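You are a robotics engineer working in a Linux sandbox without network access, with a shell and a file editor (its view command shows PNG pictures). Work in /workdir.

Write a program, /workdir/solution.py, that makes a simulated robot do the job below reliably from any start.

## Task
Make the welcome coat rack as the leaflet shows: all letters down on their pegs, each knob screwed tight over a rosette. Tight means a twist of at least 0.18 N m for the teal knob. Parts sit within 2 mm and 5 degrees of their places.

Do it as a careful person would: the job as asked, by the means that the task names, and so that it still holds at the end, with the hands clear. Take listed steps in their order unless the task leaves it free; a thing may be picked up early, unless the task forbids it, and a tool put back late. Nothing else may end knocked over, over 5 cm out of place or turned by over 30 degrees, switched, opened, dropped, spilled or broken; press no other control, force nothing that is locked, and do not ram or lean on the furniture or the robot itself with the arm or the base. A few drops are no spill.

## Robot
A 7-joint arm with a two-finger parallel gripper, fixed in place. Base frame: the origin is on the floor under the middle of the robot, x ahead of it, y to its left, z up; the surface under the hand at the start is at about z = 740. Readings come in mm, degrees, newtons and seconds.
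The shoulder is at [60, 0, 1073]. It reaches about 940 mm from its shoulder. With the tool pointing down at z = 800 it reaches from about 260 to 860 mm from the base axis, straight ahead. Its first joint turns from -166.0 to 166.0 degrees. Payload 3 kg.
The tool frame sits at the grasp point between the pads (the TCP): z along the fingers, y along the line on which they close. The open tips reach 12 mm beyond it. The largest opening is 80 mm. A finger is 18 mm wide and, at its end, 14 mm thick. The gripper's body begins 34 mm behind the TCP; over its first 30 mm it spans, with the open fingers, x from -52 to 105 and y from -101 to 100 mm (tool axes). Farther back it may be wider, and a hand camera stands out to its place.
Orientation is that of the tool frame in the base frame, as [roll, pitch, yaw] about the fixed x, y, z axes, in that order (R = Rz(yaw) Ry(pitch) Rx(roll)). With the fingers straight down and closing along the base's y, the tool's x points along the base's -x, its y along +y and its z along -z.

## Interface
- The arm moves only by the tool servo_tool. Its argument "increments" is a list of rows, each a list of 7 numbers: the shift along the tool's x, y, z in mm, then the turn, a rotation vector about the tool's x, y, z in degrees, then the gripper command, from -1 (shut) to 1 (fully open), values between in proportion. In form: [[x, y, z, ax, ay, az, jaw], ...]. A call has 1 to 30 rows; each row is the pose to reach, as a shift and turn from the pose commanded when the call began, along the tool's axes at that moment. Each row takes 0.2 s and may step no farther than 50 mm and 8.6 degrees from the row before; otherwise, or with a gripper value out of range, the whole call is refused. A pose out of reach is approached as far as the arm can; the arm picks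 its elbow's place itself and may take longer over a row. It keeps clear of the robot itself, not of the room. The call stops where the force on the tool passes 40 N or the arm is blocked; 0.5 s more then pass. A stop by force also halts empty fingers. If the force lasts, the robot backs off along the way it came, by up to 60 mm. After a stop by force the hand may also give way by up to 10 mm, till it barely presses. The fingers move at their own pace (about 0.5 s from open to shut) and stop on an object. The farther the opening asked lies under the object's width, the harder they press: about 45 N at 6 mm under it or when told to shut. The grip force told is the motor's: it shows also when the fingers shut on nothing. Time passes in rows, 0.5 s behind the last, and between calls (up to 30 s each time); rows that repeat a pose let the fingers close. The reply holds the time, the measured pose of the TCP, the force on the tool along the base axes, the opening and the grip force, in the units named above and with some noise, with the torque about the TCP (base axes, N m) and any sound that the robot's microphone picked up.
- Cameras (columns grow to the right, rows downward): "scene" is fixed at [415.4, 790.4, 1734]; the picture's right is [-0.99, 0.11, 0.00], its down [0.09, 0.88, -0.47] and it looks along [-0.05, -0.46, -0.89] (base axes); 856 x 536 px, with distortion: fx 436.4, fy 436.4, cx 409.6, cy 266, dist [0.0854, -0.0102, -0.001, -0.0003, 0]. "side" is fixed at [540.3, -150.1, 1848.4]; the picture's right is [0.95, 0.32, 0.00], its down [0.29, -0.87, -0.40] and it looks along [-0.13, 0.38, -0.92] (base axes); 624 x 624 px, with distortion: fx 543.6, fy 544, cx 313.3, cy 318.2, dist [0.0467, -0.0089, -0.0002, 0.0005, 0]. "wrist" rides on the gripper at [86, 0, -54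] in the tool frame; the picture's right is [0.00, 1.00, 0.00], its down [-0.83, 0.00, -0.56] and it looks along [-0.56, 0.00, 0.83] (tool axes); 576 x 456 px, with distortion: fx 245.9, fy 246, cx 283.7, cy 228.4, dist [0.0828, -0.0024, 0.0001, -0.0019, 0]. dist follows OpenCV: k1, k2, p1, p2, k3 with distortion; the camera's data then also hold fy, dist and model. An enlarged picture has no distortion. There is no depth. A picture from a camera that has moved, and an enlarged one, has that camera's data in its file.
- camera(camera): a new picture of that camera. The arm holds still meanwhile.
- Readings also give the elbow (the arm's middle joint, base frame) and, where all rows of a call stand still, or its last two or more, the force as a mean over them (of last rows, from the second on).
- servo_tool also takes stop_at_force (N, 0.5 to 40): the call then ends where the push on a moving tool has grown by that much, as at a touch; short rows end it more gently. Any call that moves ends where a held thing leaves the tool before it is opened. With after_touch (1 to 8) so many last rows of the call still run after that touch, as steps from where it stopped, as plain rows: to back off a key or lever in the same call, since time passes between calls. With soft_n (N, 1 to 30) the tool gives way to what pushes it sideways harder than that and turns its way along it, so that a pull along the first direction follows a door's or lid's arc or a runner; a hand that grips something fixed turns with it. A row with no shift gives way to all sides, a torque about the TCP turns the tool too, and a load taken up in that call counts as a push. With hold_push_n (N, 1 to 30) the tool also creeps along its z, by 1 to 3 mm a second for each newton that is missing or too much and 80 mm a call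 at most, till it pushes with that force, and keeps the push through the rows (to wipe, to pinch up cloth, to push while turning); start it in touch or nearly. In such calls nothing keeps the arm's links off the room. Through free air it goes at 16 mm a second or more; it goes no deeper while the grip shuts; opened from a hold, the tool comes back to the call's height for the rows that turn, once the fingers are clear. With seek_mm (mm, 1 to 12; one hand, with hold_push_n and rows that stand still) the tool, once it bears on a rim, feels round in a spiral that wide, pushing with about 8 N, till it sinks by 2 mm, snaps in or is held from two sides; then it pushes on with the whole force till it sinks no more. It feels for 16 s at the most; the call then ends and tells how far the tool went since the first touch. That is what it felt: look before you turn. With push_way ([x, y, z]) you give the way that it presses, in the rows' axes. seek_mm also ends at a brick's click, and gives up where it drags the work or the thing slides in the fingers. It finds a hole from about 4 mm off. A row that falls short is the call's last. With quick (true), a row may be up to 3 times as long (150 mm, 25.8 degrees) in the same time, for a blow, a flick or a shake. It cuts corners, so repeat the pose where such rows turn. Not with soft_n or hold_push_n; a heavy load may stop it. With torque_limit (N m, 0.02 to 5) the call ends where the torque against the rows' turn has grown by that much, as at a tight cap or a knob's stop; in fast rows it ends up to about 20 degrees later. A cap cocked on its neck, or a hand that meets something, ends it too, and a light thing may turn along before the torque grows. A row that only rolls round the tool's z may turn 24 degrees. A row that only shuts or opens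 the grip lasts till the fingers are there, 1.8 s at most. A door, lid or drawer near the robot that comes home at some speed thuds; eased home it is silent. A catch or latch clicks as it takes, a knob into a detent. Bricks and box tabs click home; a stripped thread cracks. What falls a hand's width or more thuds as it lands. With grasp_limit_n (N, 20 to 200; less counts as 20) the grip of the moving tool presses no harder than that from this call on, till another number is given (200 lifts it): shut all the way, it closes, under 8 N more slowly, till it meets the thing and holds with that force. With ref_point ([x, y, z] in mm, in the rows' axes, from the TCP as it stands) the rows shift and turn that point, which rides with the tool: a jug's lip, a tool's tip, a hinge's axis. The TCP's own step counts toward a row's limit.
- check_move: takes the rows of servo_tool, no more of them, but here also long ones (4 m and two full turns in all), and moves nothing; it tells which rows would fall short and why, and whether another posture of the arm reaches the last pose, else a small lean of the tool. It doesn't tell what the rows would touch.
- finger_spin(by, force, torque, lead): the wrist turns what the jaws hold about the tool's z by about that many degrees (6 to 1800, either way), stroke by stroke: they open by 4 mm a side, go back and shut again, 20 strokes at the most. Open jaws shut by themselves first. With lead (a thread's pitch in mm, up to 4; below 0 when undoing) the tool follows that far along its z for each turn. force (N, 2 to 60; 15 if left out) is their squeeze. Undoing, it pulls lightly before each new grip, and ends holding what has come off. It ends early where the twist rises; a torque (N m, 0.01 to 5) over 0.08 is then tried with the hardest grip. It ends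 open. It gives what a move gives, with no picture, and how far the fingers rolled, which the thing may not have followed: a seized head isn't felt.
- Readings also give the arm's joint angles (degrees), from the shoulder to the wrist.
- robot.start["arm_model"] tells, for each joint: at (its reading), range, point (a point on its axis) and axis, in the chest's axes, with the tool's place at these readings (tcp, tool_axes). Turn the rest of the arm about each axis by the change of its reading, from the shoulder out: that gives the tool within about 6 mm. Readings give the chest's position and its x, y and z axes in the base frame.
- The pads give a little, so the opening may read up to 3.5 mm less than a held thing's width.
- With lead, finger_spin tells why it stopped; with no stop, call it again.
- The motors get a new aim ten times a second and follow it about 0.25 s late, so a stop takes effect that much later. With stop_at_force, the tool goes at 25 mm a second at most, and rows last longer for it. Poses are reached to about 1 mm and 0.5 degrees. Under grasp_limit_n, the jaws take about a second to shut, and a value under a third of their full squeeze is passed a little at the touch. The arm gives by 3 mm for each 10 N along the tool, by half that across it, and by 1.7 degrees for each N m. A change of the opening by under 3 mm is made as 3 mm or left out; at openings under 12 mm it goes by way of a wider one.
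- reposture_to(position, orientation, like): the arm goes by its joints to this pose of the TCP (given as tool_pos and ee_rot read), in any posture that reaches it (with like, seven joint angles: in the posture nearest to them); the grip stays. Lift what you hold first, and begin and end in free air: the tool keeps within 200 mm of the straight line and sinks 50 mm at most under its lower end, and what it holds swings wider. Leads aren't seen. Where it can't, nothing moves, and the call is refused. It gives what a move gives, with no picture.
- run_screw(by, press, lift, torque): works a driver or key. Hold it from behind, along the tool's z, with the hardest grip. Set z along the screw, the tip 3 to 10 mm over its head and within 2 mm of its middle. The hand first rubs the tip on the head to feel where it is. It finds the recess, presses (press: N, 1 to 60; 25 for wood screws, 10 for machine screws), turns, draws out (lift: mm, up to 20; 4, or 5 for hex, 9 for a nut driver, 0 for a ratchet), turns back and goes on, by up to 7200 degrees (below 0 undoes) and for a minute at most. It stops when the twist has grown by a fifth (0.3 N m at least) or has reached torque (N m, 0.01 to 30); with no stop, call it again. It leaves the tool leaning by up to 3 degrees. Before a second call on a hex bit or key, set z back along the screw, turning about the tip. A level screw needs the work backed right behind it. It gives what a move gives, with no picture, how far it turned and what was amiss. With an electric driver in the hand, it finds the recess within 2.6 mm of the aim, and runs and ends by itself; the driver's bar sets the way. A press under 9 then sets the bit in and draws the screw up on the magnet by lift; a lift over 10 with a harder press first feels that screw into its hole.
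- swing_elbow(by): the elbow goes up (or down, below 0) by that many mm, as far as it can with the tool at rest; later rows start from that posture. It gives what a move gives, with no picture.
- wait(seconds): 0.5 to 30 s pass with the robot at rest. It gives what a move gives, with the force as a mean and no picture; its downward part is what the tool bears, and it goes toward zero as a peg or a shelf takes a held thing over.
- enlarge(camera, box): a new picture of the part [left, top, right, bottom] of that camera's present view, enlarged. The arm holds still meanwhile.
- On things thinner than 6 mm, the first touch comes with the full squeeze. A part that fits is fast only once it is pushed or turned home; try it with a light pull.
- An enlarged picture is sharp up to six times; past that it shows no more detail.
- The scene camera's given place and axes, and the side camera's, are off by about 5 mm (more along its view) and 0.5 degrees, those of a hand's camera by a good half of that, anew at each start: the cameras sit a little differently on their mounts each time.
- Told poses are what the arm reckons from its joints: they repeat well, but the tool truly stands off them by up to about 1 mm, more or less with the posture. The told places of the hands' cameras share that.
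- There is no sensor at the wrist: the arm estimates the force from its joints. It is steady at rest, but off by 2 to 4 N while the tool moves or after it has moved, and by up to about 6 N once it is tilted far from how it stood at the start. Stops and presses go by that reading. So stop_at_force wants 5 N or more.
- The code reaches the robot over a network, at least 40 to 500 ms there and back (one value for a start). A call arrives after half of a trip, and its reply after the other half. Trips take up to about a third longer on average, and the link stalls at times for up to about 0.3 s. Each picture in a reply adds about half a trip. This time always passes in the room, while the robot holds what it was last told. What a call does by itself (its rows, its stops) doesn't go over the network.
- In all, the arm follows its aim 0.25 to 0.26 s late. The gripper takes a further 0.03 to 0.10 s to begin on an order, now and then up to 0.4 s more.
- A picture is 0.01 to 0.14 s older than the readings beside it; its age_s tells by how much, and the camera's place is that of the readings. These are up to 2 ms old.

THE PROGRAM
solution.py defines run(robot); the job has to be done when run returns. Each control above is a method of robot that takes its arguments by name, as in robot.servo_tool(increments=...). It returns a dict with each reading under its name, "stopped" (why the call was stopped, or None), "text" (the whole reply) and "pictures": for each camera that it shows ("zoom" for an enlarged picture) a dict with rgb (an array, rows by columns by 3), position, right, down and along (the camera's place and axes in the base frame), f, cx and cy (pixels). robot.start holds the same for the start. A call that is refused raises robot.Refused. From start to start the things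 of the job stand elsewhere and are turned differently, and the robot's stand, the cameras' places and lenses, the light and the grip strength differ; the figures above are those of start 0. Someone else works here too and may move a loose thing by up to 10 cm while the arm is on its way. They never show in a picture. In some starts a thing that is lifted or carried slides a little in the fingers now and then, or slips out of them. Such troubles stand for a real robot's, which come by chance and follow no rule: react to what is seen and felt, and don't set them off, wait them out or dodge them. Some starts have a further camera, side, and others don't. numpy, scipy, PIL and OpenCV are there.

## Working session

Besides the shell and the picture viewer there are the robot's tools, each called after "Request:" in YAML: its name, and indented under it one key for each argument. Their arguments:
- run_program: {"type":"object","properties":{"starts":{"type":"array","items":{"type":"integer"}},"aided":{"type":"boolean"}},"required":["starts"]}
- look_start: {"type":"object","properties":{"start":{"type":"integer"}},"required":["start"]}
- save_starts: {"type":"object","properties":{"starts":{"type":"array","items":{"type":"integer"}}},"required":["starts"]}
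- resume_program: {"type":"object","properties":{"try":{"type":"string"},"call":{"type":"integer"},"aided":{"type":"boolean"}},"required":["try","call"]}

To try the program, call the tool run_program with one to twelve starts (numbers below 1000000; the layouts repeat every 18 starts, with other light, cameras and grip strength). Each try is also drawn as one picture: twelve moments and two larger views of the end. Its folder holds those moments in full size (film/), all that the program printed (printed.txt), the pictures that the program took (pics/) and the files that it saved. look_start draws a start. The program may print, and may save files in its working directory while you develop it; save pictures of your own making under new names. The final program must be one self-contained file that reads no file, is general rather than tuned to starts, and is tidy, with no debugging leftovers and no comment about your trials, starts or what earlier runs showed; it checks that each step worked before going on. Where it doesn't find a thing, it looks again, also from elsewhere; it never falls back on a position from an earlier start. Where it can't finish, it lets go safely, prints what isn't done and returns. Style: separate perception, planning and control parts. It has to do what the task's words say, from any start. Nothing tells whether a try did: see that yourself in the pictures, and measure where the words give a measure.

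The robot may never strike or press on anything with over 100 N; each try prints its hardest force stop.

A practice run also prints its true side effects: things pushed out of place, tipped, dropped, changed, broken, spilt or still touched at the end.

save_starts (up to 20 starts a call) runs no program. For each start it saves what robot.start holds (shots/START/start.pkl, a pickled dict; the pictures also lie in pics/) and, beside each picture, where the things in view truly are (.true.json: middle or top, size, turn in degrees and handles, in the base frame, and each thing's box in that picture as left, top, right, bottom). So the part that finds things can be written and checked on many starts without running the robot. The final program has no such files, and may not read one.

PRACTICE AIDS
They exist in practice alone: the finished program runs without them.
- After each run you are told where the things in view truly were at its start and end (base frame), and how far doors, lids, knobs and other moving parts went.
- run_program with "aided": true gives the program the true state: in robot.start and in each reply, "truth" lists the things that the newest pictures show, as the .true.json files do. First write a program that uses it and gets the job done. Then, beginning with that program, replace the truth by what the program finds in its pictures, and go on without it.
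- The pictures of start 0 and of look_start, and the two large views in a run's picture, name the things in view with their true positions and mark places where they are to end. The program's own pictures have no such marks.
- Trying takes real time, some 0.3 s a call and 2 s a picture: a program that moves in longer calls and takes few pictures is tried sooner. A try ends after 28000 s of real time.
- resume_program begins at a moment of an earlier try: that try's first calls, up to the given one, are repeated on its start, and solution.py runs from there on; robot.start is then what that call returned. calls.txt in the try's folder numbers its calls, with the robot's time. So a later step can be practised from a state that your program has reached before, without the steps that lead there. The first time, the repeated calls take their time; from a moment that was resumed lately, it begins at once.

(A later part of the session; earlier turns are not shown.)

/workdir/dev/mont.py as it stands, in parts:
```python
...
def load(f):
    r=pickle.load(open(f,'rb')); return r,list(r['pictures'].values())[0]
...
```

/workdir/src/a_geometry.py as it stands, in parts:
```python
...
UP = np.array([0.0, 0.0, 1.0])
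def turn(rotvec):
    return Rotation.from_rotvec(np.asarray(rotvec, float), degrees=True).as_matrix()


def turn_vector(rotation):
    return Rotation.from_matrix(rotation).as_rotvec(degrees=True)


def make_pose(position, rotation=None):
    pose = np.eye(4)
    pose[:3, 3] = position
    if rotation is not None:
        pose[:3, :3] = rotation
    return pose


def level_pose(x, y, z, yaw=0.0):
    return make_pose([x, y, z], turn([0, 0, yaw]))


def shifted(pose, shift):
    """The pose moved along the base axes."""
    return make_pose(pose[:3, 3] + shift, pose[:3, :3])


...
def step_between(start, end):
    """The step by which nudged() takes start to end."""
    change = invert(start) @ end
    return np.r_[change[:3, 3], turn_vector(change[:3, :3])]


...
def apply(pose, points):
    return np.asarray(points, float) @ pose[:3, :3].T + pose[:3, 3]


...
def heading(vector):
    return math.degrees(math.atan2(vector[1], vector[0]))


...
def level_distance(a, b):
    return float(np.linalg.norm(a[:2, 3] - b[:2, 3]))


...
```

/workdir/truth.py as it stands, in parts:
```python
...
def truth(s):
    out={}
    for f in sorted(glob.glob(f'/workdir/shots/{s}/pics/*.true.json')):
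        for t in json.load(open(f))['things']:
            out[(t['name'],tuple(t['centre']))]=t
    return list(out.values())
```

```bash
cd /workdir && cat dev/base.py dev/geo.py dev/mont.py truth.py; cat solution.py | head -150
```

```text
import math, pickle
import numpy as np, cv2
from scipy.spatial.transform import Rotation as Rot

def down(yaw, pitch=0.0):
    """fingers down, tool x heading yaw"""
    return (Rot.from_euler('z',yaw,degrees=True)*Rot.from_euler('x',180,degrees=True)*Rot.from_euler('y',pitch,degrees=True)).as_matrix()

class Arm:
    def __init__(s, robot):
        s.r=robot; s.last=robot.start
        s.p=np.array(s.last['tool_pos'],float); s.R=Rot.from_euler('xyz',s.last['ee_rot'],degrees=True).as_matrix()
        s.jaw=1.0; s.n=0
    def meas(s):
        return np.array(s.last['tool_pos'],float), Rot.from_euler('xyz',s.last['ee_rot'],degrees=True).as_matrix()
    def move(s,p=None,R=None,jaw=None,step=40,astep=8,hold=1,**kw):
        p=s.p if p is None else np.array(p,float); R=s.R if R is None else R
        if jaw is not None: s.jaw=jaw
        rv=Rot.from_matrix(s.R.T@R).as_rotvec(degrees=True)
        n=max(1,math.ceil(np.linalg.norm(p-s.p)/step),math.ceil(np.linalg.norm(rv)/astep))
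        p0,R0=s.p.copy(),s.R.copy()
        poses=[(p0+(p-p0)*k/n,R0@Rot.from_rotvec(rv*k/n,degrees=True).as_matrix()) for k in range(1,n+1)]+[(p,R)]*hold
        while poses:
            ch,poses=poses[:20],poses[20:]
            rows=[[*map(float,s.R.T@(a-s.p)),*map(float,Rot.from_matrix(s.R.T@b).as_rotvec(degrees=True)),s.jaw] for a,b in ch]
            s.last=s.r.servo_tool(increments=rows,**kw)
            s.p,s.R=ch[-1]
            if s.last['stopped']:
                print('STOP',s.last['text']); s.p,s.R=s.meas(); break
        return s.last
    def snap(s,name,cam='wrist',box=None):
        r=s.r.camera(camera=cam) if box is None else s.r.enlarge(camera=cam,box=box)
        pickle.dump({k:v for k,v in r.items()},open(name+'.pkl','wb'))
        return r

CAMP=np.array([86,0,-54.])
def view_pose(target,yaw,dist,ang,pitch=0.0):
    """tool pose such that target lies dist away from the camera, ang degrees off tool z toward the fingers"""
    R=down(yaw,pitch)
    d=np.array([-math.sin(math.radians(ang)),0,math.cos(math.radians(ang))])
    return np.array(target)-R@(CAMP+dist*d),R
def proj(pic,P):
    P=np.atleast_2d(P)-pic['position']
    x=P@pic['right'];y=P@pic['down'];z=P@pic['along']
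    x=x/z;y=y/z
    if 'dist' in pic:
        k1,k2,p1,p2,k3=pic['dist']; r2=x*x+y*y; k=1+k1*r2+k2*r2*r2
        x,y=x*k+2*p1*x*y+p2*(r2+2*x*x), y*k+p1*(r2+2*y*y)+2*p2*x*y
    return np.c_[pic['cx']+pic['f']*x,pic['cy']+pic.get('fy',pic['f'])*y]
def wristpic(a):
    p,R=a.meas(); w=dict(a.r.start['pictures']['wrist'])
    p0=np.array(a.r.start['tool_pos']);R0=Rot.from_euler('xyz',a.r.start['ee_rot'],degrees=True).as_matrix()
    w['position']=p+R@R0.T@(w['position']-p0)
    for k in ('right','down','along'): w[k]=R@R0.T@w[k]
    return w
def box_for(pic,pts,m=6):
    uv=proj(pic,pts); H,W=pic['rgb'].shape[:2]
    lo=uv.min(0)-m;hi=uv.max(0)+m
    return [int(max(0,lo[0])),int(max(0,lo[1])),int(min(W,hi[0])),int(min(H,hi[1]))]
def ring(c,r,z0,z1):
    t=np.linspace(0,2*np.pi,12)
    return np.array([[c[0]+r*np.cos(x),c[1]+r*np.sin(x),z] for x in t for z in (z0,z1)])
import sys; sys.path.insert(0,'/workdir/dev')
from base import *
from mont import *
def frame(x,y,yaw,z=0):
    T=np.eye(4); T[:3,:3]=Rot.from_euler('z',yaw,degrees=True).as_matrix(); T[:3,3]=[x,y,z]; return T
def app(T,P): return np.asarray(P)@T[:3,:3].T+T[:3,3]
def camT(p):
    T=np.eye(4); M=np.c_[p['right'],p['down'],p['along']]; u,_,v=np.linalg.svd(M); T[:3,:3]=u@v; T[:3,3]=p['position']; return T
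def dT(v):
    T=np.eye(4); T[:3,:3]=Rot.from_rotvec(v[3:6],degrees=True).as_matrix(); T[:3,3]=v[:3]; return T
def withT(p,T):
    q=dict(p); q['position']=T[:3,3]; q['right'],q['down'],q['along']=T[:3,0],T[:3,1],T[:3,2]; return q
def rectify(p,T,w,h,res):
    xs=np.arange(-w/2,w/2+1e-6,res); ys=np.arange(h/2,-h/2-1e-6,-res)
    X,Y=np.meshgrid(xs,ys); P=app(T,np.c_[X.ravel(),Y.ravel(),0*X.ravel()])
    uv=proj(p,P).astype(np.float32).reshape(*X.shape,2)
    return cv2.remap(np.ascontiguousarray(p['rgb']),uv[...,0],uv[...,1],cv2.INTER_CUBIC)
from scipy.ndimage import map_coordinates, gaussian_filter1d
from scipy.optimize import least_squares
def find_edges(ch,uv,n,L,sig=0.7,pol=-1):
    t=np.arange(-L-2,L+2.01,0.25)
    P=uv[:,None,:]+t[None,:,None]*n[:,None,:]
    v=map_coordinates(ch,[P[...,1],P[...,0]],order=1,mode='nearest')
    g=gaussian_filter1d(v,sig*4,axis=1,order=1)*4
    g=g*pol if pol else np.abs(g)
    g2=np.where(np.abs(t)<=L,g,-1e9)
    i=g2.argmax(1); k=np.arange(len(i))
    a,b,c=g[k,i-1],g[k,i],g[k,i+1]
    off=np.clip(0.5*(a-c)/np.minimum(a-2*b+c,-1e-9),-1,1)
    H,W=ch.shape
    ok=(uv[:,0]>L+2)&(uv[:,0]<W-L-3)&(uv[:,1]>L+2)&(uv[:,1]<H-L-3)&(np.abs(t[i])<L-0.1)
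    return t[i]+off*0.25,b,ok
def hull_samples(pic,P,spacing):
    """returns index pairs, weights, normals for samples along hull of projected P"""
    uv=proj(pic,P); h=cv2.convexHull(uv.astype(np.float32),returnPoints=False).ravel()
    a,b=h,np.roll(h,-1); d=uv[b]-uv[a]; l=np.linalg.norm(d,axis=1); cum=np.r_[0,np.cumsum(l)]
    s=np.arange(0,cum[-1],spacing); k=np.searchsorted(cum,s,side='right')-1; w=(s-cum[k])/l[k]
    n=np.c_[d[k,1],-d[k,0]]/l[k,None]; q=uv[a[k]]+w[:,None]*d[k]
    n*=np.sign(((q-uv[h].mean(0))*n).sum(1))[:,None]
    return a[k],b[k],w,n,q
def gn(res,x,iters=3,c=0.5,eps=1e-3):
    for _ in range(iters):
        r=res(x); J=np.stack([(res(x+eps*e)-r)/eps for e in np.eye(len(x))],1)
        for k in range(4):
            rr=r if k==0 else r+J@dx
            w=1/np.sqrt(1+(rr/c)**2); w[-res.nprior:]=1
            A=J*w[:,None]; dx=-np.linalg.solve(A.T@J+1e-6*np.eye(len(x)),A.T@r)
        x=x+dx
    return x,res(x)
import pickle,cv2,numpy as np,sys,glob,os
def load(f):
    r=pickle.load(open(f,'rb')); return r,list(r['pictures'].values())[0]
def mont(ims,cols,w,h,out,names=None):
    t=[]
    for i,im in enumerate(ims):
        s=min(w/im.shape[1],h/im.shape[0]); r=cv2.resize(im,None,fx=s,fy=s,interpolation=cv2.INTER_AREA if s<1 else cv2.INTER_CUBIC)
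        c=np.zeros((h,w,3),np.uint8); c[:min(h,r.shape[0]),:min(w,r.shape[1])]=r[:h,:w]
        if names: cv2.putText(c,names[i],(3,16),0,0.55,(0,255,255),1)
        t.append(c)
    while len(t)%cols: t.append(np.zeros((h,w,3),np.uint8))
    cv2.imwrite(out,np.vstack([np.hstack(t[i:i+cols]) for i in range(0,len(t),cols)]))
if __name__=='__main__':
    out,cols,w,h=sys.argv[1],*map(int,sys.argv[2:5]); fs=sys.argv[5:]
    ims=[cv2.imread(f) if f.endswith('png') else load(f)[1]['rgb'][:,:,::-1] for f in fs]
    mont(ims,cols,w,h,out,[os.path.basename(f)[:-4] for f in fs])
import json,glob
def truth(s):
    out={}
    for f in sorted(glob.glob(f'/workdir/shots/{s}/pics/*.true.json')):
        for t in json.load(open(f))['things']:
            out[(t['name'],tuple(t['centre']))]=t
    return list(out.values())
import math, pickle
import numpy as np, cv2
from scipy.spatial.transform import Rotation as Rot

def down(yaw, pitch=0.0):
    """fingers down, tool x heading yaw"""
    return (Rot.from_euler('z',yaw,degrees=True)*Rot.from_euler('x',180,degrees=True)*Rot.from_euler('y',pitch,degrees=True)).as_matrix()

class Arm:
    def __init__(s, robot):
        s.r=robot; s.last=robot.start
        s.p=np.array(s.last['tool_pos'],float); s.R=Rot.from_euler('xyz',s.last['ee_rot'],degrees=True).as_matrix()
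        s.jaw=1.0; s.n=0
    def meas(s):
        return np.array(s.last['tool_pos'],float), Rot.from_euler('xyz',s.last['ee_rot'],degrees=True).as_matrix()
    def move(s,p=None,R=None,jaw=None,step=40,astep=8,hold=1,**kw):
        p=s.p if p is None else np.array(p,float); R=s.R if R is None else R
        if jaw is not None: s.jaw=jaw
        rv=Rot.from_matrix(s.R.T@R).as_rotvec(degrees=True)
        n=max(1,math.ceil(np.linalg.norm(p-s.p)/step),math.ceil(np.linalg.norm(rv)/astep))
        p0,R0=s.p.copy(),s.R.copy()
        poses=[(p0+(p-p0)*k/n,R0@Rot.from_rotvec(rv*k/n,degrees=True).as_matrix()) for k in range(1,n+1)]+[(p,R)]*hold
        while poses:
            ch,poses=poses[:20],poses[20:]
            rows=[[*map(float,s.R.T@(a-s.p)),*map(float,Rot.from_matrix(s.R.T@b).as_rotvec(degrees=True)),s.jaw] for a,b in ch]
            s.last=s.r.servo_tool(increments=rows,**kw)
            s.p,s.R=ch[-1]
            if s.last['stopped']:
                print('STOP',s.last['text']); s.p,s.R=s.meas(); break
        return s.last
    def snap(s,name,cam='wrist',box=None):
        r=s.r.camera(camera=cam) if box is None else s.r.enlarge(camera=cam,box=box)
        pickle.dump({k:v for k,v in r.items()},open(name+'.pkl','wb'))
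        return r

CAMP=np.array([86,0,-54.])
def view_pose(target,yaw,dist,ang,pitch=0.0):
    """tool pose such that target lies dist away from the camera, ang degrees off tool z toward the fingers"""
    R=down(yaw,pitch)
    d=np.array([-math.sin(math.radians(ang)),0,math.cos(math.radians(ang))])
    return np.array(target)-R@(CAMP+dist*d),R
def proj(pic,P):
    P=np.atleast_2d(P)-pic['position']
    x=P@pic['right'];y=P@pic['down'];z=P@pic['along']
    x=x/z;y=y/z
    if 'dist' in pic:
        k1,k2,p1,p2,k3=pic['dist']; r2=x*x+y*y; k=1+k1*r2+k2*r2*r2
        x,y=x*k+2*p1*x*y+p2*(r2+2*x*x), y*k+p1*(r2+2*y*y)+2*p2*x*y
    return np.c_[pic['cx']+pic['f']*x,pic['cy']+pic.get('fy',pic['f'])*y]
def wristpic(a):
    p,R=a.meas(); w=dict(a.r.start['pictures']['wrist'])
    p0=np.array(a.r.start['tool_pos']);R0=Rot.from_euler('xyz',a.r.start['ee_rot'],degrees=True).as_matrix()
    w['position']=p+R@R0.T@(w['position']-p0)
    for k in ('right','down','along'): w[k]=R@R0.T@w[k]
    return w
def box_for(pic,pts,m=6):
    uv=proj(pic,pts); H,W=pic['rgb'].shape[:2]
    lo=uv.min(0)-m;hi=uv.max(0)+m
    return [int(max(0,lo[0])),int(max(0,lo[1])),int(min(W,hi[0])),int(min(H,hi[1]))]
def ring(c,r,z0,z1):
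    t=np.linspace(0,2*np.pi,12)
    return np.array([[c[0]+r*np.cos(x),c[1]+r*np.sin(x),z] for x in t for z in (z0,z1)])
def frame(x,y,yaw,z=0):
    T=np.eye(4); T[:3,:3]=Rot.from_euler('z',yaw,degrees=True).as_matrix(); T[:3,3]=[x,y,z]; return T
def yawof(T): return math.degrees(math.atan2(T[1,0],T[0,0]))
def az(p): return math.degrees(math.atan2(p[1],p[0]-60))
def rel(yaw,p): return (yaw-az(p)-45)%360+45
def run(robot):
    a=Arm(robot)
    PL=frame(536,85,-89)@frame(0.27,-41.0,-0.166)@frame(0,41,0)
    def go(p,yaw,**kw):
        r0=rel(yawof(a.R),a.p); r1=rel(yaw,p); p0=a.p.copy(); p=np.array(p,float)
        n=int(abs(r1-r0)//150)+1
        for k in range(1,n+1):
            q=p0+(p-p0)*k/n
            r=a.move(q,down(az(q)+r0+(r1-r0)*k/n),**kw)
        return r
    def fix(p):
        for i in range(3):
            e=np.array(p)-a.meas()[0]
            if np.linalg.norm(e[:2])<0.3: break
            a.move(a.p+e+[0,0,2],hold=0); a.move(a.p-[0,0,2],hold=1)
    def snap(n,box=None):
        r=a.snap(n,box=box); pickle.dump(a.last,open(n+'.pk','wb'))
    def show(t): print(t,a.last['tool_pos'],a.last['ft_force'],a.last['moment'],a.last['finger_gap'],a.last['grip_force'],[l for l in a.last['text'].split('\n')[10:] if 'chest' not in l and 'joints allow' not in l])
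    J=lambda g:g/40-1
    L=[('W',frame(499,466,29)@frame(-1.06,18.64,-0.11)@frame(0,-18.5,0),-168.5,-21.75),
       ('E',frame(340,417,-3)@frame(-14.3,-.73,-.28)@frame(14,0,0),-103,-4),
       ('L',frame(378,584,95)@frame(-12.58,22.73,-.2)@frame(12.25,-21.5,0),-54.75,-11),
       ('C',frame(595,524,-20)@frame(2,-1.07,-.53),-.5,0),
       ('O',frame(463,565,69)@frame(-.69,.5,.29),56.5,0),
       ('M',frame(380,146,35)@frame(-1.59,-21.3,-.43)@frame(0,21.5,0),123.5,-23)]
    for n,T,sx,gx in L:
        G=T@frame(gx,0,0); H=PL@frame(sx+gx,35,0)
        flip=0 if 70<rel(yawof(G),G[:3,3])<380 else 180
        g=G[:2,3];h=H[:2,3]
        a.move([*a.p[:2],830]); go([*g,830],yawof(G)+flip,jaw=J(70))
        a.move([*g,785]); snap(n+'_pre'); snap(n+'_prez',[150,110,426,330])
        a.move([*g,755.5]); a.move(jaw=-1,hold=4); show(n+' grip'); snap(n+'_grip',[130,200,446,450])
        a.move([*g,815]); show('lift'); go([*h,815],yawof(H)+flip)
        a.move([*h,800]); fix([*h,800]); show('hover'); snap(n+'_hov'); snap(n+'_hovz',[130,200,446,450])
        for z in (794,792,790,788,784,780,778.5,777.5,776.5,775.5):
            a.move([*a.p[:2],z],step=1,hold=2); show(f'  z{z}')
            if a.last['ft_force'][2]>12 or a.last['stopped']: break
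        a.move(jaw=J(66),hold=3); show('open'); a.move(a.p+[0,0,30]); snap(n+'_done')
    for c,sx in (((472,-226),145),):
        H=PL@frame(sx,-41,0); h=H[:2,3]; g=np.array([472,-226])+Rot.from_euler('z',80,degrees=True).apply([-1,1,0])[:2]
        a.move([*a.p[:2],830]); go([*g,830],80+15+90,jaw=J(62))
        a.move([*g,785]); snap('R_pre'); snap('R_prez',[150,110,426,330])
        a.move([*g,754]); a.move(jaw=-1,hold=4); show('R grip'); snap('R_grip',[130,200,446,450])
        a.move([*g,820]); show('lift'); go([*h,820],yawof(H)-90)
        a.move([*h,808]); fix([*h,808]); show('hover'); snap('R_hov'); snap('R_hovz',[180,260,396,430])
        for z in (799,797,795,793,790,785,780,777,776,775,774):
            a.move([*a.p[:2],z],step=1,hold=2); show(f'  z{z}')
            if a.last['ft_force'][2]>12 or a.last['stopped']: break
        a.move(jaw=J(60),hold=3); show('open'); a.move(a.p+[0,0,40]); snap('R_done')
        g=np.array([559-.3,-250-.7])
        a.move([*a.p[:2],840]); go([*g,840],180,jaw=J(56))
        a.move([*g,800]); snap('K_pre'); snap('K_prez',[150,110,426,330])
        a.move([*g,768]); a.move(jaw=-1,hold=4); show('K grip'); snap('K_grip',[130,200,446,450])
        a.move([*g,835]); show('lift'); go([*h,835],yawof(H)-90)
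        a.move([*h,823]); fix([*h,823]); show('hover'); snap('K_hov'); snap('K_hovz',[180,230,396,400])
        for z in (813,811,810,809,808,807,806,805):
            a.move([*a.p[:2],z],step=1,hold=2); show(f'  z{z}')
            if a.last['ft_force'][2]>8 or a.last['stopped']: break
        snap('K_on',[180,230,396,400])
        for i in range(3):
            a.last=robot.finger_spin(by=360,lead=1.0,torque=0.25); print(a.last['text']); snap(f'K_spin{i}',[180,230,396,400])
```

View /workdir/start0/pics/000_scene.png

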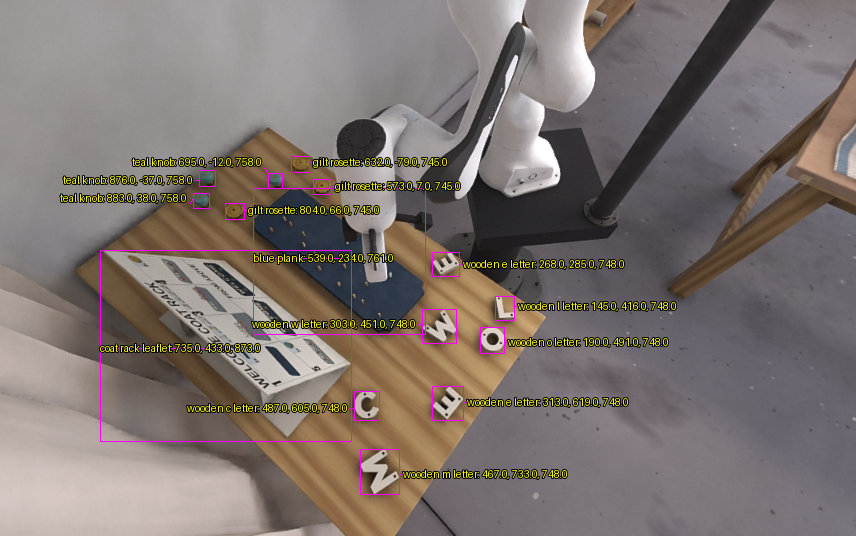

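```bash
cd /workdir && python3 -c "
import pickle,numpy as np
s=pickle.load(open('shots/0/start.pkl','rb'))
print(s.keys()); print(s['text']); print(s['arm_model'])
from truth import truth
for t in truth(0): print(t)
"; cat runs/005_start11/printed.txt | cut -c1-220 | tail -60
```

```text
dict_keys(['stopped', 'text', 'time', 'tool_pos', 'ee_rot', 'ft_force', 'moment', 'finger_gap', 'grip_force', 'joint angles', 'elbow', 'chest position', 'chest axes', 'pictures', 'arm_model'])
time: 0.0
tool_pos: [434.9, 352.1, 991.3]
ee_rot: [-180.0, 0.0, -179.9]
ft_force: [0.0, 0.0, 0.0]
moment: [0.0, 0.0, 0.0]
finger_gap: 80.0
grip_force: 0.1
joint angles: [42.5, 0.1, 0.7, 131.0, 0.0, 48.9, 43.1]
elbow: [120.9, 57.0, 1389.0]
chest position: [-0.0, -0.0, 1073.1]
chest axes: [[1.0, 0.0004, 0.0], [-0.0004, 1.0, 0.0], [0.0, 0.0, 1.0]]
{'at': [42.48, 0.1, 0.69, 131.05, 0.01, 48.89, 43.13], 'range': [[-164.0, 164.0], [-99.0, 99.0], [-164.0, 164.0], [6.0, 174.0], [-164.0, 164.0], [-33.0, 179.0], [-209.0, 119.0]], 'point': [[60.0, 0.0, 0.0], [60.0, 0.0, 0.0], [60.4, 0.4, 316.0], [120.6, 56.8, 315.9], [371.1, 291.8, 125.3], [371.1, 291.8, 125.3], [435.2, 351.9, 18.3]], 'axis': [[0.0, 0.0, 1.0], [-0.6754, 0.7375, 0.0], [0.0012, 0.0011, 1.0], [-0.6842, 0.7293, 0.0], [0.5492, 0.5152, -0.6579], [-0.6841, 0.7294, 0.0001], [-0.0005, -0.0003, -1.0]], 'slides': [False, False, False, False, False, False, False], 'tcp': [435.1, 351.9, -81.7], 'tool_axes': [[-1.0, -0.0006, 0.0005], [-0.0006, 1.0, -0.0003], [-0.0005, -0.0003, -1.0]]}
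{'name': 'blue plank', 'centre': [539.0, 234.0, 761.0], 'size': [470.0, 165.0, 43.0], 'yaw': -46.0, 'tilt': 0, 'foot_top_z': [740.0, 783.0], 'box': [59, 23, 374, 323]}
{'name': 'wooden w letter', 'centre': [303.0, 451.0, 748.0], 'size': [70.0, 56.0, 16.0], 'yaw': -145.0, 'tilt': 0, 'foot_top_z': [740.0, 756.0], 'box': [377, -7, 445, 56]}
{'name': 'wooden e letter', 'centre': [268.0, 285.0, 748.0], 'size': [40.0, 56.0, 16.0], 'yaw': -66.0, 'tilt': 0, 'foot_top_z': [740.0, 756.0]}
{'name': 'wooden l letter', 'centre': [145.0, 416.0, 748.0], 'size': [37.0, 56.0, 16.0], 'yaw': 177.0, 'tilt': 0, 'foot_top_z': [740.0, 756.0]}
{'name': 'wooden c letter', 'centre': [487.0, 605.0, 748.0], 'size': [48.0, 56.0, 16.0], 'yaw': -171.0, 'tilt': 0, 'foot_top_z': [740.0, 756.0], 'box': [457, 166, 519, 208]}
{'name': 'wooden o letter', 'centre': [190.0, 491.0, 748.0], 'size': [53.0, 55.0, 16.0], 'yaw': -34.0, 'tilt': 0, 'foot_top_z': [740.0, 756.0]}
{'name': 'wooden m letter', 'centre': [467.0, 733.0, 748.0], 'size': [60.0, 56.0, 16.0], 'yaw': -65.0, 'tilt': 0, 'foot_top_z': [740.0, 756.0], 'box': [570, 156, 585, 203]}
{'name': 'wooden e letter', 'centre': [313.0, 619.0, 748.0], 'size': [40.0, 56.0, 16.0], 'yaw': -48.0, 'tilt': 0, 'foot_top_z': [740.0, 756.0], 'box': [565, -21, 599, 44]}
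{'name': 'gilt rosette', 'centre': [573.0, 7.0, 745.0], 'size': [48.0, 48.0, 10.0], 'yaw': -103.0, 'tilt': 0, 'foot_top_z': [740.0, 750.0], 'box': [23, 226, 69, 256]}
{'name': 'gilt rosette', 'centre': [804.0, 66.0, 745.0], 'size': [48.0, 48.0, 10.0], 'yaw': 119.0, 'tilt': 0, 'foot_top_z': [740.0, 750.0], 'box': [127, 324, 144, 341]}
{'name': 'gilt rosette', 'centre': [632.0, -79.0, 745.0], 'size': [48.0, 48.0, 10.0], 'yaw': 172.0, 'tilt': 0, 'foot_top_z': [740.0, 750.0], 'box': [-20, 258, 27, 285]}
{'name': 'teal knob', 'centre': [883.0, 38.0, 758.0], 'size': [36.0, 36.0, 36.0], 'yaw': 143.0, 'tilt': 0, 'foot_top_z': [740.0, 776.0]}
{'name': 'teal knob', 'centre': [695.0, -12.0, 758.0], 'size': [36.0, 36.0, 36.0], 'yaw': -174.0, 'tilt': 0, 'foot_top_z': [740.0, 776.0], 'box': [48, 291, 83, 319]}
{'name': 'teal knob', 'centre': [876.0, -37.0, 758.0], 'size': [36.0, 36.0, 36.0], 'yaw': 138.0, 'tilt': 0, 'foot_top_z': [740.0, 776.0], 'box': [81, 351, 108, 375]}
{'name': 'coat rack leaflet', 'centre': [735.0, 433.0, 873.0], 'size': [420.0, 193.0, 265.0], 'yaw': -44.0, 'tilt': 0, 'foot_top_z': [740.0, 1005.0], 'box': [217, 207, 597, 462]}
hover [497.0, -60.7, 823.6] [-1.1, -0.2, -0.2] [0.07, -0.17, 0.16] 34.8 37.0 ['hardest press of base, trunk or arm so far: 64 N', 'stops so far: 9, the hardest at 97 N']
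  z813 [497.1, -61.5, 814.0] [-0.8, 0.3, 1.0] [-0.12, -0.15, 0.04] 34.8 37.0 ['hardest press of base, trunk or arm so far: 64 N', 'stops so far: 9, the hardest at 97 N']
  z811 [497.1, -61.5, 812.2] [-1.5, 0.6, 0.1] [-0.16, -0.19, 0.07] 34.8 37.3 ['hardest press of base, trunk or arm so far: 64 N', 'stops so far: 9, the hardest at 97 N']
  z810 [497.1, -61.5, 811.1] [-1.2, 0.6, 1.2] [-0.17, -0.18, 0.1] 34.8 36.9 ['hardest press of base, trunk or arm so far: 64 N', 'stops so far: 9, the hardest at 97 N']
  z809 [497.1, -61.5, 810.0] [-0.7, 0.6, -0.2] [-0.06, -0.02, 0.07] 34.8 37.3 ['hardest press of base, trunk or arm so far: 64 N', 'stops so far: 9, the hardest at 97 N']
  z808 [497.3, -61.5, 808.7] [-0.7, 0.7, -0.2] [-0.08, -0.13, 0.04] 34.8 37.2 ['hardest press of base, trunk or arm so far: 64 N', 'stops so far: 9, the hardest at 97 N']
  z807 [497.3, -61.5, 807.6] [-0.8, 0.2, -0.5] [0.04, -0.14, -0.02] 34.8 37.0 ['hardest press of base, trunk or arm so far: 64 N', 'stops so far: 9, the hardest at 97 N']
  z806 [497.2, -61.4, 806.6] [-0.6, 0.5, 0.7] [-0.07, -0.11, 0.04] 34.8 36.9 ['hardest press of base, trunk or arm so far: 64 N', 'stops so far: 9, the hardest at 97 N']
  z805 [497.2, -61.4, 806.7] [-0.6, 0.5, 0.7] [-0.06, -0.11, 0.03] 34.8 37.4 ['hardest press of base, trunk or arm so far: 64 N', 'stops so far: 9, the hardest at 97 N']
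time: 355.0
tool_pos: [498.6, -59.6, 803.2]
ee_rot: [179.9, 0.4, -149.5]
ft_force: [-0.7, -0.4, 1.7]
mean force: [-0.7, -0.33, 1.72]
moment: [-0.07, -0.08, 0.07]
finger_gap: 0.0
grip_force: 28.5
joint angles: [-9.2, 15.8, 1.3, 147.7, 0.0, 16.3, -38.5]
elbow: [224.1, -25.2, 1355.1]
chest position: [-0.1, -0.0, 1073.0]
chest axes: [[1.0, 0.0, 0.0], [0.0, 1.0, 0.0], [0.0, 0.0, 1.0]]
hardest press of base, trunk or arm so far: 64 N
stops so far: 9, the hardest at 97 N
fingers rolled: 150.0
strokes: 2
stopped: the grip shut on nothing
time: 357.6
tool_pos: [498.6, -59.6, 803.2]
ee_rot: [179.9, 0.4, -149.5]
ft_force: [-0.7, -0.4, 1.7]
mean force: [-0.7, -0.34, 1.73]
moment: [-0.06, -0.08, 0.07]
finger_gap: 0.0
grip_force: 28.9
joint angles: [-9.2, 15.8, 1.3, 147.7, 0.0, 16.3, -38.5]
elbow: [224.1, -25.2, 1355.1]
chest position: [-0.1, -0.0, 1073.0]
chest axes: [[1.0, 0.0, 0.0], [0.0, 1.0, 0.0], [0.0, 0.0, 1.0]]
hardest press of base, trunk or arm so far: 64 N
stops so far: 9, the hardest at 97 N
fingers rolled: 0.0
strokes: 0
stopped: the jaws are shut, and hold nothing
time: 360.1
tool_pos: [498.6, -59.6, 803.2]
ee_rot: [179.9, 0.4, -149.5]
ft_force: [-0.8, -0.4, 1.7]
mean force: [-0.72, -0.37, 1.75]
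moment: [-0.07, -0.08, 0.09]
finger_gap: 0.0
grip_force: 28.8
joint angles: [-9.2, 15.8, 1.3, 147.7, 0.0, 16.3, -38.5]
elbow: [224.1, -25.2, 1355.1]
chest position: [-0.1, -0.0, 1073.0]
chest axes: [[1.0, 0.0, 0.0], [0.0, 1.0, 0.0], [0.0, 0.0, 1.0]]
hardest press of base, trunk or arm so far: 64 N
stops so far: 9, the hardest at 97 N
fingers rolled: 0.0
strokes: 0
stopped: the jaws are shut, and hold nothing
```

```bash
mkdir -p /workdir/dev/exp && cd /workdir && cat > dev/exp/ctl.py <<'EOF'
import pickle
SHOULDER = np.array([60.0, 0.0, 1073.0])
FINGERS_DOWN = turn([180, 0, 0])
def hand_pose(position, yaw, pitch=0.0):
    return make_pose(position, turn([0, 0, yaw]) @ FINGERS_DOWN @ turn([0, pitch, 0]))
def split_turn(pose):
    level = pose[:3, :3] @ FINGERS_DOWN.T
    yaw = math.degrees(math.atan2(level[1, 0] - level[0, 1], level[0, 0] + level[1, 1]))
    roll = (yaw - heading(pose[:3, 3] - SHOULDER) - 45) % 360 + 45
    return roll, turn_vector(turn([0, 0, -yaw]) @ level)
def glide(start, end, pace=40.0, turn_pace=7.5):
    (r0, t0), (r1, t1) = split_turn(start), split_turn(end)
    def at(s):
        p = (1 - s) * start[:3, 3] + s * end[:3, 3]
        yaw = heading(p - SHOULDER) + (1 - s) * r0 + s * r1
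        return make_pose(p, turn([0, 0, yaw]) @ turn((1 - s) * t0 + s * t1) @ FINGERS_DOWN)
    probe = [at(s) for s in np.linspace(0, 1, 9)]
    steps = np.array([step_between(a, b) for a, b in zip(probe, probe[1:])]) * 8
    count = max(np.linalg.norm(steps[:, :3], axis=1).max() / pace, np.linalg.norm(steps[:, 3:], axis=1).max() / turn_pace, 1)
    return [at(s) for s in np.linspace(0, 1, math.ceil(count) + 1)[1:]]
class Arm:
    def __init__(s, robot):
        s.robot = robot; s.opening = 80.0; s.note(robot.start)
    def note(s, r):
        s.last = r
        s.pose = make_pose(r["tool_pos"], Rotation.from_euler("xyz", r["ee_rot"], degrees=True).as_matrix())
        s.gap = r["finger_gap"]; s.force = np.array(r["ft_force"]); return r
    def follow(s, poses, **kw):
        for i in range(0, len(poses), 30):
            rows = [[*map(float, step_between(s.pose, p)), s.opening / 40 - 1] for p in poses[i:i + 30]]
            if s.note(s.robot.servo_tool(increments=rows, **kw))["stopped"]:
                print('   STOP', s.last['stopped']); return False
        return True
    def move(s, pose, pace=40.0, **kw):
        return s.follow(glide(s.pose, pose, pace) + [pose], **kw)
    def jaws(s, opening):
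        s.opening = opening; return s.follow([s.pose] * 3)
    def fix(s, pose):
        for i in range(3):
            if level_distance(s.pose, pose) < 0.3: break
            s.follow([shifted(pose, 2 * UP), pose, pose])
    def snap(s, name, box=None, cam='wrist'):
        r = s.robot.camera(camera=cam) if box is None else s.robot.enlarge(camera=cam, box=box)
        r = dict(r); r['reading'] = {k: v for k, v in s.last.items() if k != 'pictures'}
        pickle.dump(r, open(name + '.pkl', 'wb')); return r
    def show(s, t):
        l = s.last
        print(t, l['tool_pos'], l['ee_rot'], 'F', l['ft_force'], 'M', l['moment'], l['finger_gap'], l['grip_force'], 'j', l['joint angles'], [x for x in l['text'].split('\n')[9:] if not any(k in x for k in ('chest', 'joints allow', 'elbow', 'so far', 'joint angles'))])
EOF
cat > dev/exp/knob.py <<'EOF'
def run(robot):
    a = Arm(robot)
    PL = level_pose(536,85,0,-89)@level_pose(0.27,-41.0,0,-0.166)@level_pose(0,41,0)
    py = heading(PL[:3,0])
    def H(p,z,yaw): return hand_pose([p[0],p[1],z],yaw)
    h = apply(PL,[145,-41,0])[:2] + [0,0.9]
    g = np.array([472,-226]) + turn([0,0,80])[:2,:2]@[-1,1]
    a.opening=62; a.move(H(g,830,185)); a.move(H(g,785,185)); a.fix(H(g,785,185)); a.snap('R_pre'); a.snap('R_prez',[150,110,426,330])
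    a.move(H(g,753.5,185),20); a.jaws(0); a.show('R grip'); a.snap('R_grip',[130,200,446,450])
    a.move(H(g,820,185)); a.move(H(h,820,py-90)); a.move(H(h,802,py-90)); a.fix(H(h,802,py-90)); a.show('hover'); a.snap('R_hov'); a.snap('R_hovz',[180,260,396,430])
    for z in (797,795,793,790,785,780,777,776,775,774,773):
        a.move(H(h,z,py-90),1); a.show(f'  z{z}')
        if a.force[2]>10: break
    a.jaws(60); a.show('open'); a.move(shifted(a.pose,40*UP)); a.snap('R_done'); a.snap('R_donez',[180,160,396,330])
    g = np.array([559-.3,-250-.7])
    a.move(H(h,840,py-90)); a.move(H(g,840,180)); a.move(H(g,800,180)); a.fix(H(g,800,180)); a.snap('K_pre'); a.snap('K_prez',[150,110,426,330])
    a.move(H(g,768,180),20); a.jaws(0); a.show('K grip'); a.snap('K_grip',[130,200,446,450])
    a.move(H(g,835,180)); a.move(H(h,835,py-45)); a.move(H(h,817,py-45)); a.fix(H(h,817,py-45)); a.show('hover'); a.snap('K_hov'); a.snap('K_hovz',[180,230,396,400])
    for z in (813,811,810,809,808,807,806,805,804,803,802,801):
        a.move(H(h,z,py-45),1); a.show(f'  z{z}')
        if a.force[2]>7: break
    a.snap('K_on',[180,230,396,400])
    for i in range(8):
        a.note(robot.finger_spin(by=720,lead=1.0,torque=0.25)); a.show(f'spin{i}'); a.snap(f'K_spin{i}',[180,230,396,400])
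        if a.last['stopped']: break
    a.opening=60; a.move(shifted(a.pose,40*UP)); a.snap('K_done'); a.snap('K_donez',[180,110,396,280])
EOF
cat src/a_geometry.py dev/exp/ctl.py dev/exp/knob.py > solution.py
```

```text
(no output)
```

Request:
run_program:
  starts: [11]
  aided: true

```text
start 11: the program ran to its end; ended at 239 s after 64 calls; force stops 2, the hardest at 40 N; side effects: none; picture: runs/006_start11/film.png
truly, at the start (base frame, mm): blue plank middle [536.0, 85.0, 761.0], turned -89.0 degrees; wooden w letter middle [499.0, 466.0, 748.0], turned 29.0 degrees; wooden e letter middle [340.0, 417.0, 748.0], turned -3.0 degrees; wooden l letter middle [378.0, 584.0, 748.0], turned 95.0 degrees; wooden c letter middle [595.0, 524.0, 748.0], turned -20.0 degrees; wooden o letter middle [463.0, 565.0, 748.0], turned 69.0 degrees; wooden m letter middle [380.0, 146.0, 748.0], turned 35.0 degrees; wooden e letter middle [369.0, 260.0, 748.0], turned 109.0 degrees; gilt rosette middle [472.0, -226.0, 745.0], turned 80.0 degrees; gilt rosette middle [367.0, -211.0, 745.0], turned 154.0 degrees; gilt rosette middle [392.0, -16.0, 745.0], turned 128.0 degrees; teal knob middle [559.0, -250.0, 758.0], turned 136.0 degrees; teal knob middle [749.0, -240.0, 758.0], turned -52.0 degrees; teal knob middle [780.0, -107.0, 758.0], turned 55.0 degrees
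truly, at the end (base frame, mm): blue plank middle [535.0, 86.0, 761.0], turned -89.0 degrees; wooden w letter middle [499.0, 466.0, 748.0], turned 29.0 degrees; wooden e letter middle [340.0, 417.0, 748.0], turned -3.0 degrees; wooden l letter middle [378.0, 584.0, 748.0], turned 95.0 degrees; wooden c letter middle [595.0, 524.0, 748.0], turned -20.0 degrees; wooden o letter middle [463.0, 565.0, 748.0], turned 69.0 degrees; wooden m letter middle [380.0, 146.0, 748.0], turned 35.0 degrees; wooden e letter middle [369.0, 260.0, 748.0], turned 109.0 degrees; gilt rosette middle [497.0, -60.0, 767.0], turned 75.0 degrees; gilt rosette middle [367.0, -211.0, 745.0], turned 154.0 degrees; gilt rosette middle [392.0, -16.0, 745.0], turned 128.0 degrees; teal knob middle [496.0, -60.0, 790.0], turned 149.0 degrees; teal knob middle [749.0, -240.0, 758.0], turned -52.0 degrees; teal knob middle [780.0, -107.0, 758.0], turned 55.0 degrees; coat rack leaflet middle [763.0, 183.0, 873.0], turned -96.0 degrees
96.9, -60.0, 776.9] [179.8, -0.2, -179.4] F [0.1, -0.4, -0.6] M [-0.11, -0.15, 0.06] 45.2 36.7 j [26.1, 24.2, -27.0, 144.3, 38.5, 17.8, -36.6] []
  z776 [497.1, -60.2, 775.8] [-179.9, -0.1, -179.1] F [0.2, 0.8, -0.6] M [-0.21, 0.02, 0.05] 45.2 36.3 j [26.1, 24.4, -26.8, 144.4, 38.6, 17.3, -36.8] []
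  z775 [497.2, -60.2, 775.7] [-179.9, 0.1, -179.1] F [-0.3, 1.1, 2.3] M [-0.27, -0.02, 0.03] 45.2 37.3 j [26.0, 24.4, -26.7, 144.4, 38.7, 17.1, -36.9] []
  z774 [497.3, -60.2, 775.7] [-179.8, 0.1, -179.2] F [-1.3, 1.1, 5.3] M [-0.34, -0.09, 0.02] 45.2 37.6 j [26.1, 24.5, -26.7, 144.4, 38.7, 17.0, -36.8] []
  z773 [497.5, -60.2, 775.5] [180.0, 0.1, -179.3] F [-1.6, -1.2, 12.4] M [-0.33, -0.09, -0.06] 45.4 37.1 j [25.8, 24.5, -26.5, 144.2, 38.9, 17.2, -37.0] []
open [497.5, -60.0, 775.6] [180.0, 0.1, -179.3] F [0.3, -0.2, -0.6] M [0.03, 0.05, 0.06] 60.5 0.1 j [25.8, 24.4, -26.5, 144.3, 38.8, 17.2, -36.9] []
   STOP stopped in row 2: the force on the tool passed its limit at 40 N (the readings are from after the stop); the commanded pose is now the measured one
   STOP stopped in row 3: the force on the tool passed its limit at 40 N (the readings are from after the stop); the commanded pose is now the measured one
K grip [558.0, -250.2, 778.1] [-179.5, 0.2, 179.8] F [-0.1, 1.4, 2.2] M [-0.1, 0.04, 0.01] 34.5 37.1 j [6.0, 36.6, -29.9, 122.4, 36.2, 29.4, -51.1] []
hover [497.0, -60.0, 816.6] [179.7, 0.2, -134.6] F [0.5, -1.5, -0.5] M [-0.01, -0.21, 0.06] 34.3 36.9 j [22.2, 15.2, -26.4, 147.5, 20.7, 20.1, -68.3] []
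  z813 [497.3, -60.2, 816.2] [179.6, -0.2, -134.0] F [-2.9, -1.8, 10.7] M [-0.04, -0.04, 0.12] 34.5 37.3 j [22.3, 15.4, -26.5, 147.2, 20.1, 20.6, -68.4] []
spin0 [497.5, -60.0, 814.1] [-179.5, -0.3, 45.9] F [-1.0, 0.4, 0.2] M [-0.02, -0.23, -0.01] 53.7 0.1 j [33.7, 18.1, -36.3, 146.4, 31.2, 21.9, 103.5] ['fingers rolled: 720.0', 'strokes: 5']
spin1 [496.9, -59.6, 811.9] [179.8, -0.1, 45.6] F [-0.6, -0.1, 0.0] M [0.1, -0.11, 0.01] 53.6 0.0 j [30.8, 17.8, -33.4, 146.9, 28.9, 20.3, 105.8] ['fingers rolled: 720.0', 'strokes: 5']
spin2 [496.4, -59.7, 809.0] [179.5, -0.1, 44.9] F [-1.0, 0.7, -0.4] M [-0.06, -0.18, 0.05] 52.9 0.0 j [32.3, 18.6, -34.4, 146.8, 30.9, 19.9, 105.1] ['fingers rolled: 720.0', 'strokes: 5']
spin3 [496.3, -59.9, 808.8] [-179.9, -0.4, -153.7] F [-0.7, 1.3, -0.8] M [-0.13, -0.07, 0.03] 53.6 0.0 j [-2.6, 14.7, -4.5, 147.9, 2.7, 17.8, -35.9] ['fingers rolled: 11.0', 'strokes: 2', 'stopped: the twist at the wrist rose to the torque asked for']
```

```bash
cd /workdir && ls runs runs/006_start11 && cut -c1-200 runs/006_start11/printed.txt | head -12; cat runs/006_start11/calls.txt | cut -c1-160 | sed -n 28,64p; cd runs/006_start11; python3 ../../dev/mont.py /tmp/m.png 4 400 316 R_prez.pkl R_grip.pkl R_hovz.pkl R_donez.pkl K_pre.pkl K_prez.pkl K_grip.pkl K_hovz.pkl K_on.pkl K_spin0.pkl K_spin3.pkl K_donez.pkl
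```

```text
runs:
002_start6
003_start11
004_start17
005_start11
006_start11

runs/006_start11:
K_done.pkl
K_donez.pkl
K_grip.pkl
K_hov.pkl
K_hovz.pkl
K_on.pkl
K_pre.pkl
K_prez.pkl
K_spin0.pkl
K_spin1.pkl
K_spin2.pkl
K_spin3.pkl
R_done.pkl
R_donez.pkl
R_grip.pkl
R_hov.pkl
R_hovz.pkl
R_pre.pkl
R_prez.pkl
calls.txt
film
film.png
pics
printed.txt
solution.py
R grip [471.0, -227.0, 753.7] [-179.8, 0.1, -175.0] F [-0.4, 0.8, 0.2] M [-0.11, -0.08, 0.12] 45.2 37.3 j [2.6, 30.9, -24.5, 137.7, 42.6, 18.1, -64.9] []
hover [496.6, -60.5, 801.7] [180.0, -0.2, -179.3] F [0.0, 0.8, -0.6] M [-0.18, -0.03, -0.02] 45.2 37.1 j [31.2, 20.0, -33.1, 146.0, 32.7, 20.1, -32.2] []
  z797 [497.5, -60.0, 797.4] [-179.9, -0.2, -179.3] F [0.1, -0.1, 1.4] M [-0.03, -0.1, 0.17] 45.2 37.1 j [30.3, 20.9, -32.0, 145.7, 33.8, 19.7, -32.9] []
  z795 [497.2, -59.8, 796.0] [179.8, 0.3, -178.8] F [-2.0, 0.8, 3.1] M [-0.12, -0.26, -0.01] 45.2 36.7 j [29.3, 20.9, -30.9, 145.7, 34.9, 19.1, -34.4] []
  z793 [496.7, -60.1, 791.5] [-179.9, -0.2, -179.3] F [0.2, 0.8, 0.6] M [-0.15, -0.01, 0.05] 45.2 37.0 j [29.3, 21.8, -30.7, 145.4, 35.0, 19.2, -33.8] []
  z790 [497.1, -60.2, 790.5] [179.8, 0.2, -179.3] F [0.2, -0.1, -0.7] M [0.02, -0.12, 0.14] 45.2 36.8 j [28.4, 21.9, -29.8, 145.3, 36.1, 18.7, -34.9] []
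  z785 [497.4, -59.9, 784.8] [-179.8, 0.1, -179.0] F [-1.3, 1.3, 0.7] M [-0.05, -0.05, 0.12] 45.2 37.1 j [27.9, 22.9, -28.9, 145.0, 36.7, 18.0, -35.4] []
  z780 [497.4, -60.2, 780.6] [-179.8, 0.1, -179.0] F [-1.1, 0.5, -0.8] M [-0.08, -0.23, 0.2] 45.2 37.1 j [27.0, 23.7, -27.9, 144.7, 37.6, 17.6, -36.1] []
  z777 [496.9, -60.0, 776.9] [179.8, -0.2, -179.4] F [0.1, -0.4, -0.6] M [-0.11, -0.15, 0.06] 45.2 36.7 j [26.1, 24.2, -27.0, 144.3, 38.5, 17.8, -36.6] []
  z776 [497.1, -60.2, 775.8] [-179.9, -0.1, -179.1] F [0.2, 0.8, -0.6] M [-0.21, 0.02, 0.05] 45.2 36.3 j [26.1, 24.4, -26.8, 144.4, 38.6, 17.3, -36.8] []
  z775 [497.2, -60.2, 775.7] [-179.9, 0.1, -179.1] F [-0.3, 1.1, 2.3] M [-0.27, -0.02, 0.03] 45.2 37.3 j [26.0, 24.4, -26.7, 144.4, 38.7, 17.1, -36.9] []
  z774 [497.3, -60.2, 775.7] [-179.8, 0.1, -179.2] F [-1.3, 1.1, 5.3] M [-0.34, -0.09, 0.02] 45.2 37.6 j [26.1, 24.5, -26.7, 144.4, 38.7, 17.0, -36.8] []
28 38.3 s servo_tool
29 39.8 s servo_tool
30 41.9 s servo_tool
31 43.2 s servo_tool
32 43.4 s camera
33 43.8 s enlarge
34 45.0 s servo_tool
35 47.2 s servo_tool
36 48.2 s servo_tool
37 49.5 s servo_tool
38 50.9 s servo_tool
39 52.3 s servo_tool
40 52.5 s camera
41 52.9 s enlarge
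42 54.3 s servo_tool
43 55.8 s servo_tool
44 56.0 s enlarge
45 57.5 s servo_tool
46 59.8 s servo_tool
47 60.9 s servo_tool
48 62.3 s servo_tool
49 63.6 s servo_tool
50 63.8 s camera
51 64.2 s enlarge
52 66.0 s servo_tool
53 66.2 s enlarge
54 108.6 s finger_spin
55 108.8 s enlarge
56 161.0 s finger_spin
57 161.2 s enlarge
58 214.1 s finger_spin
59 214.3 s enlarge
60 236.2 s finger_spin
61 236.4 s enlarge
62 237.9 s servo_tool
63 238.1 s camera
64 238.5 s enlarge
```

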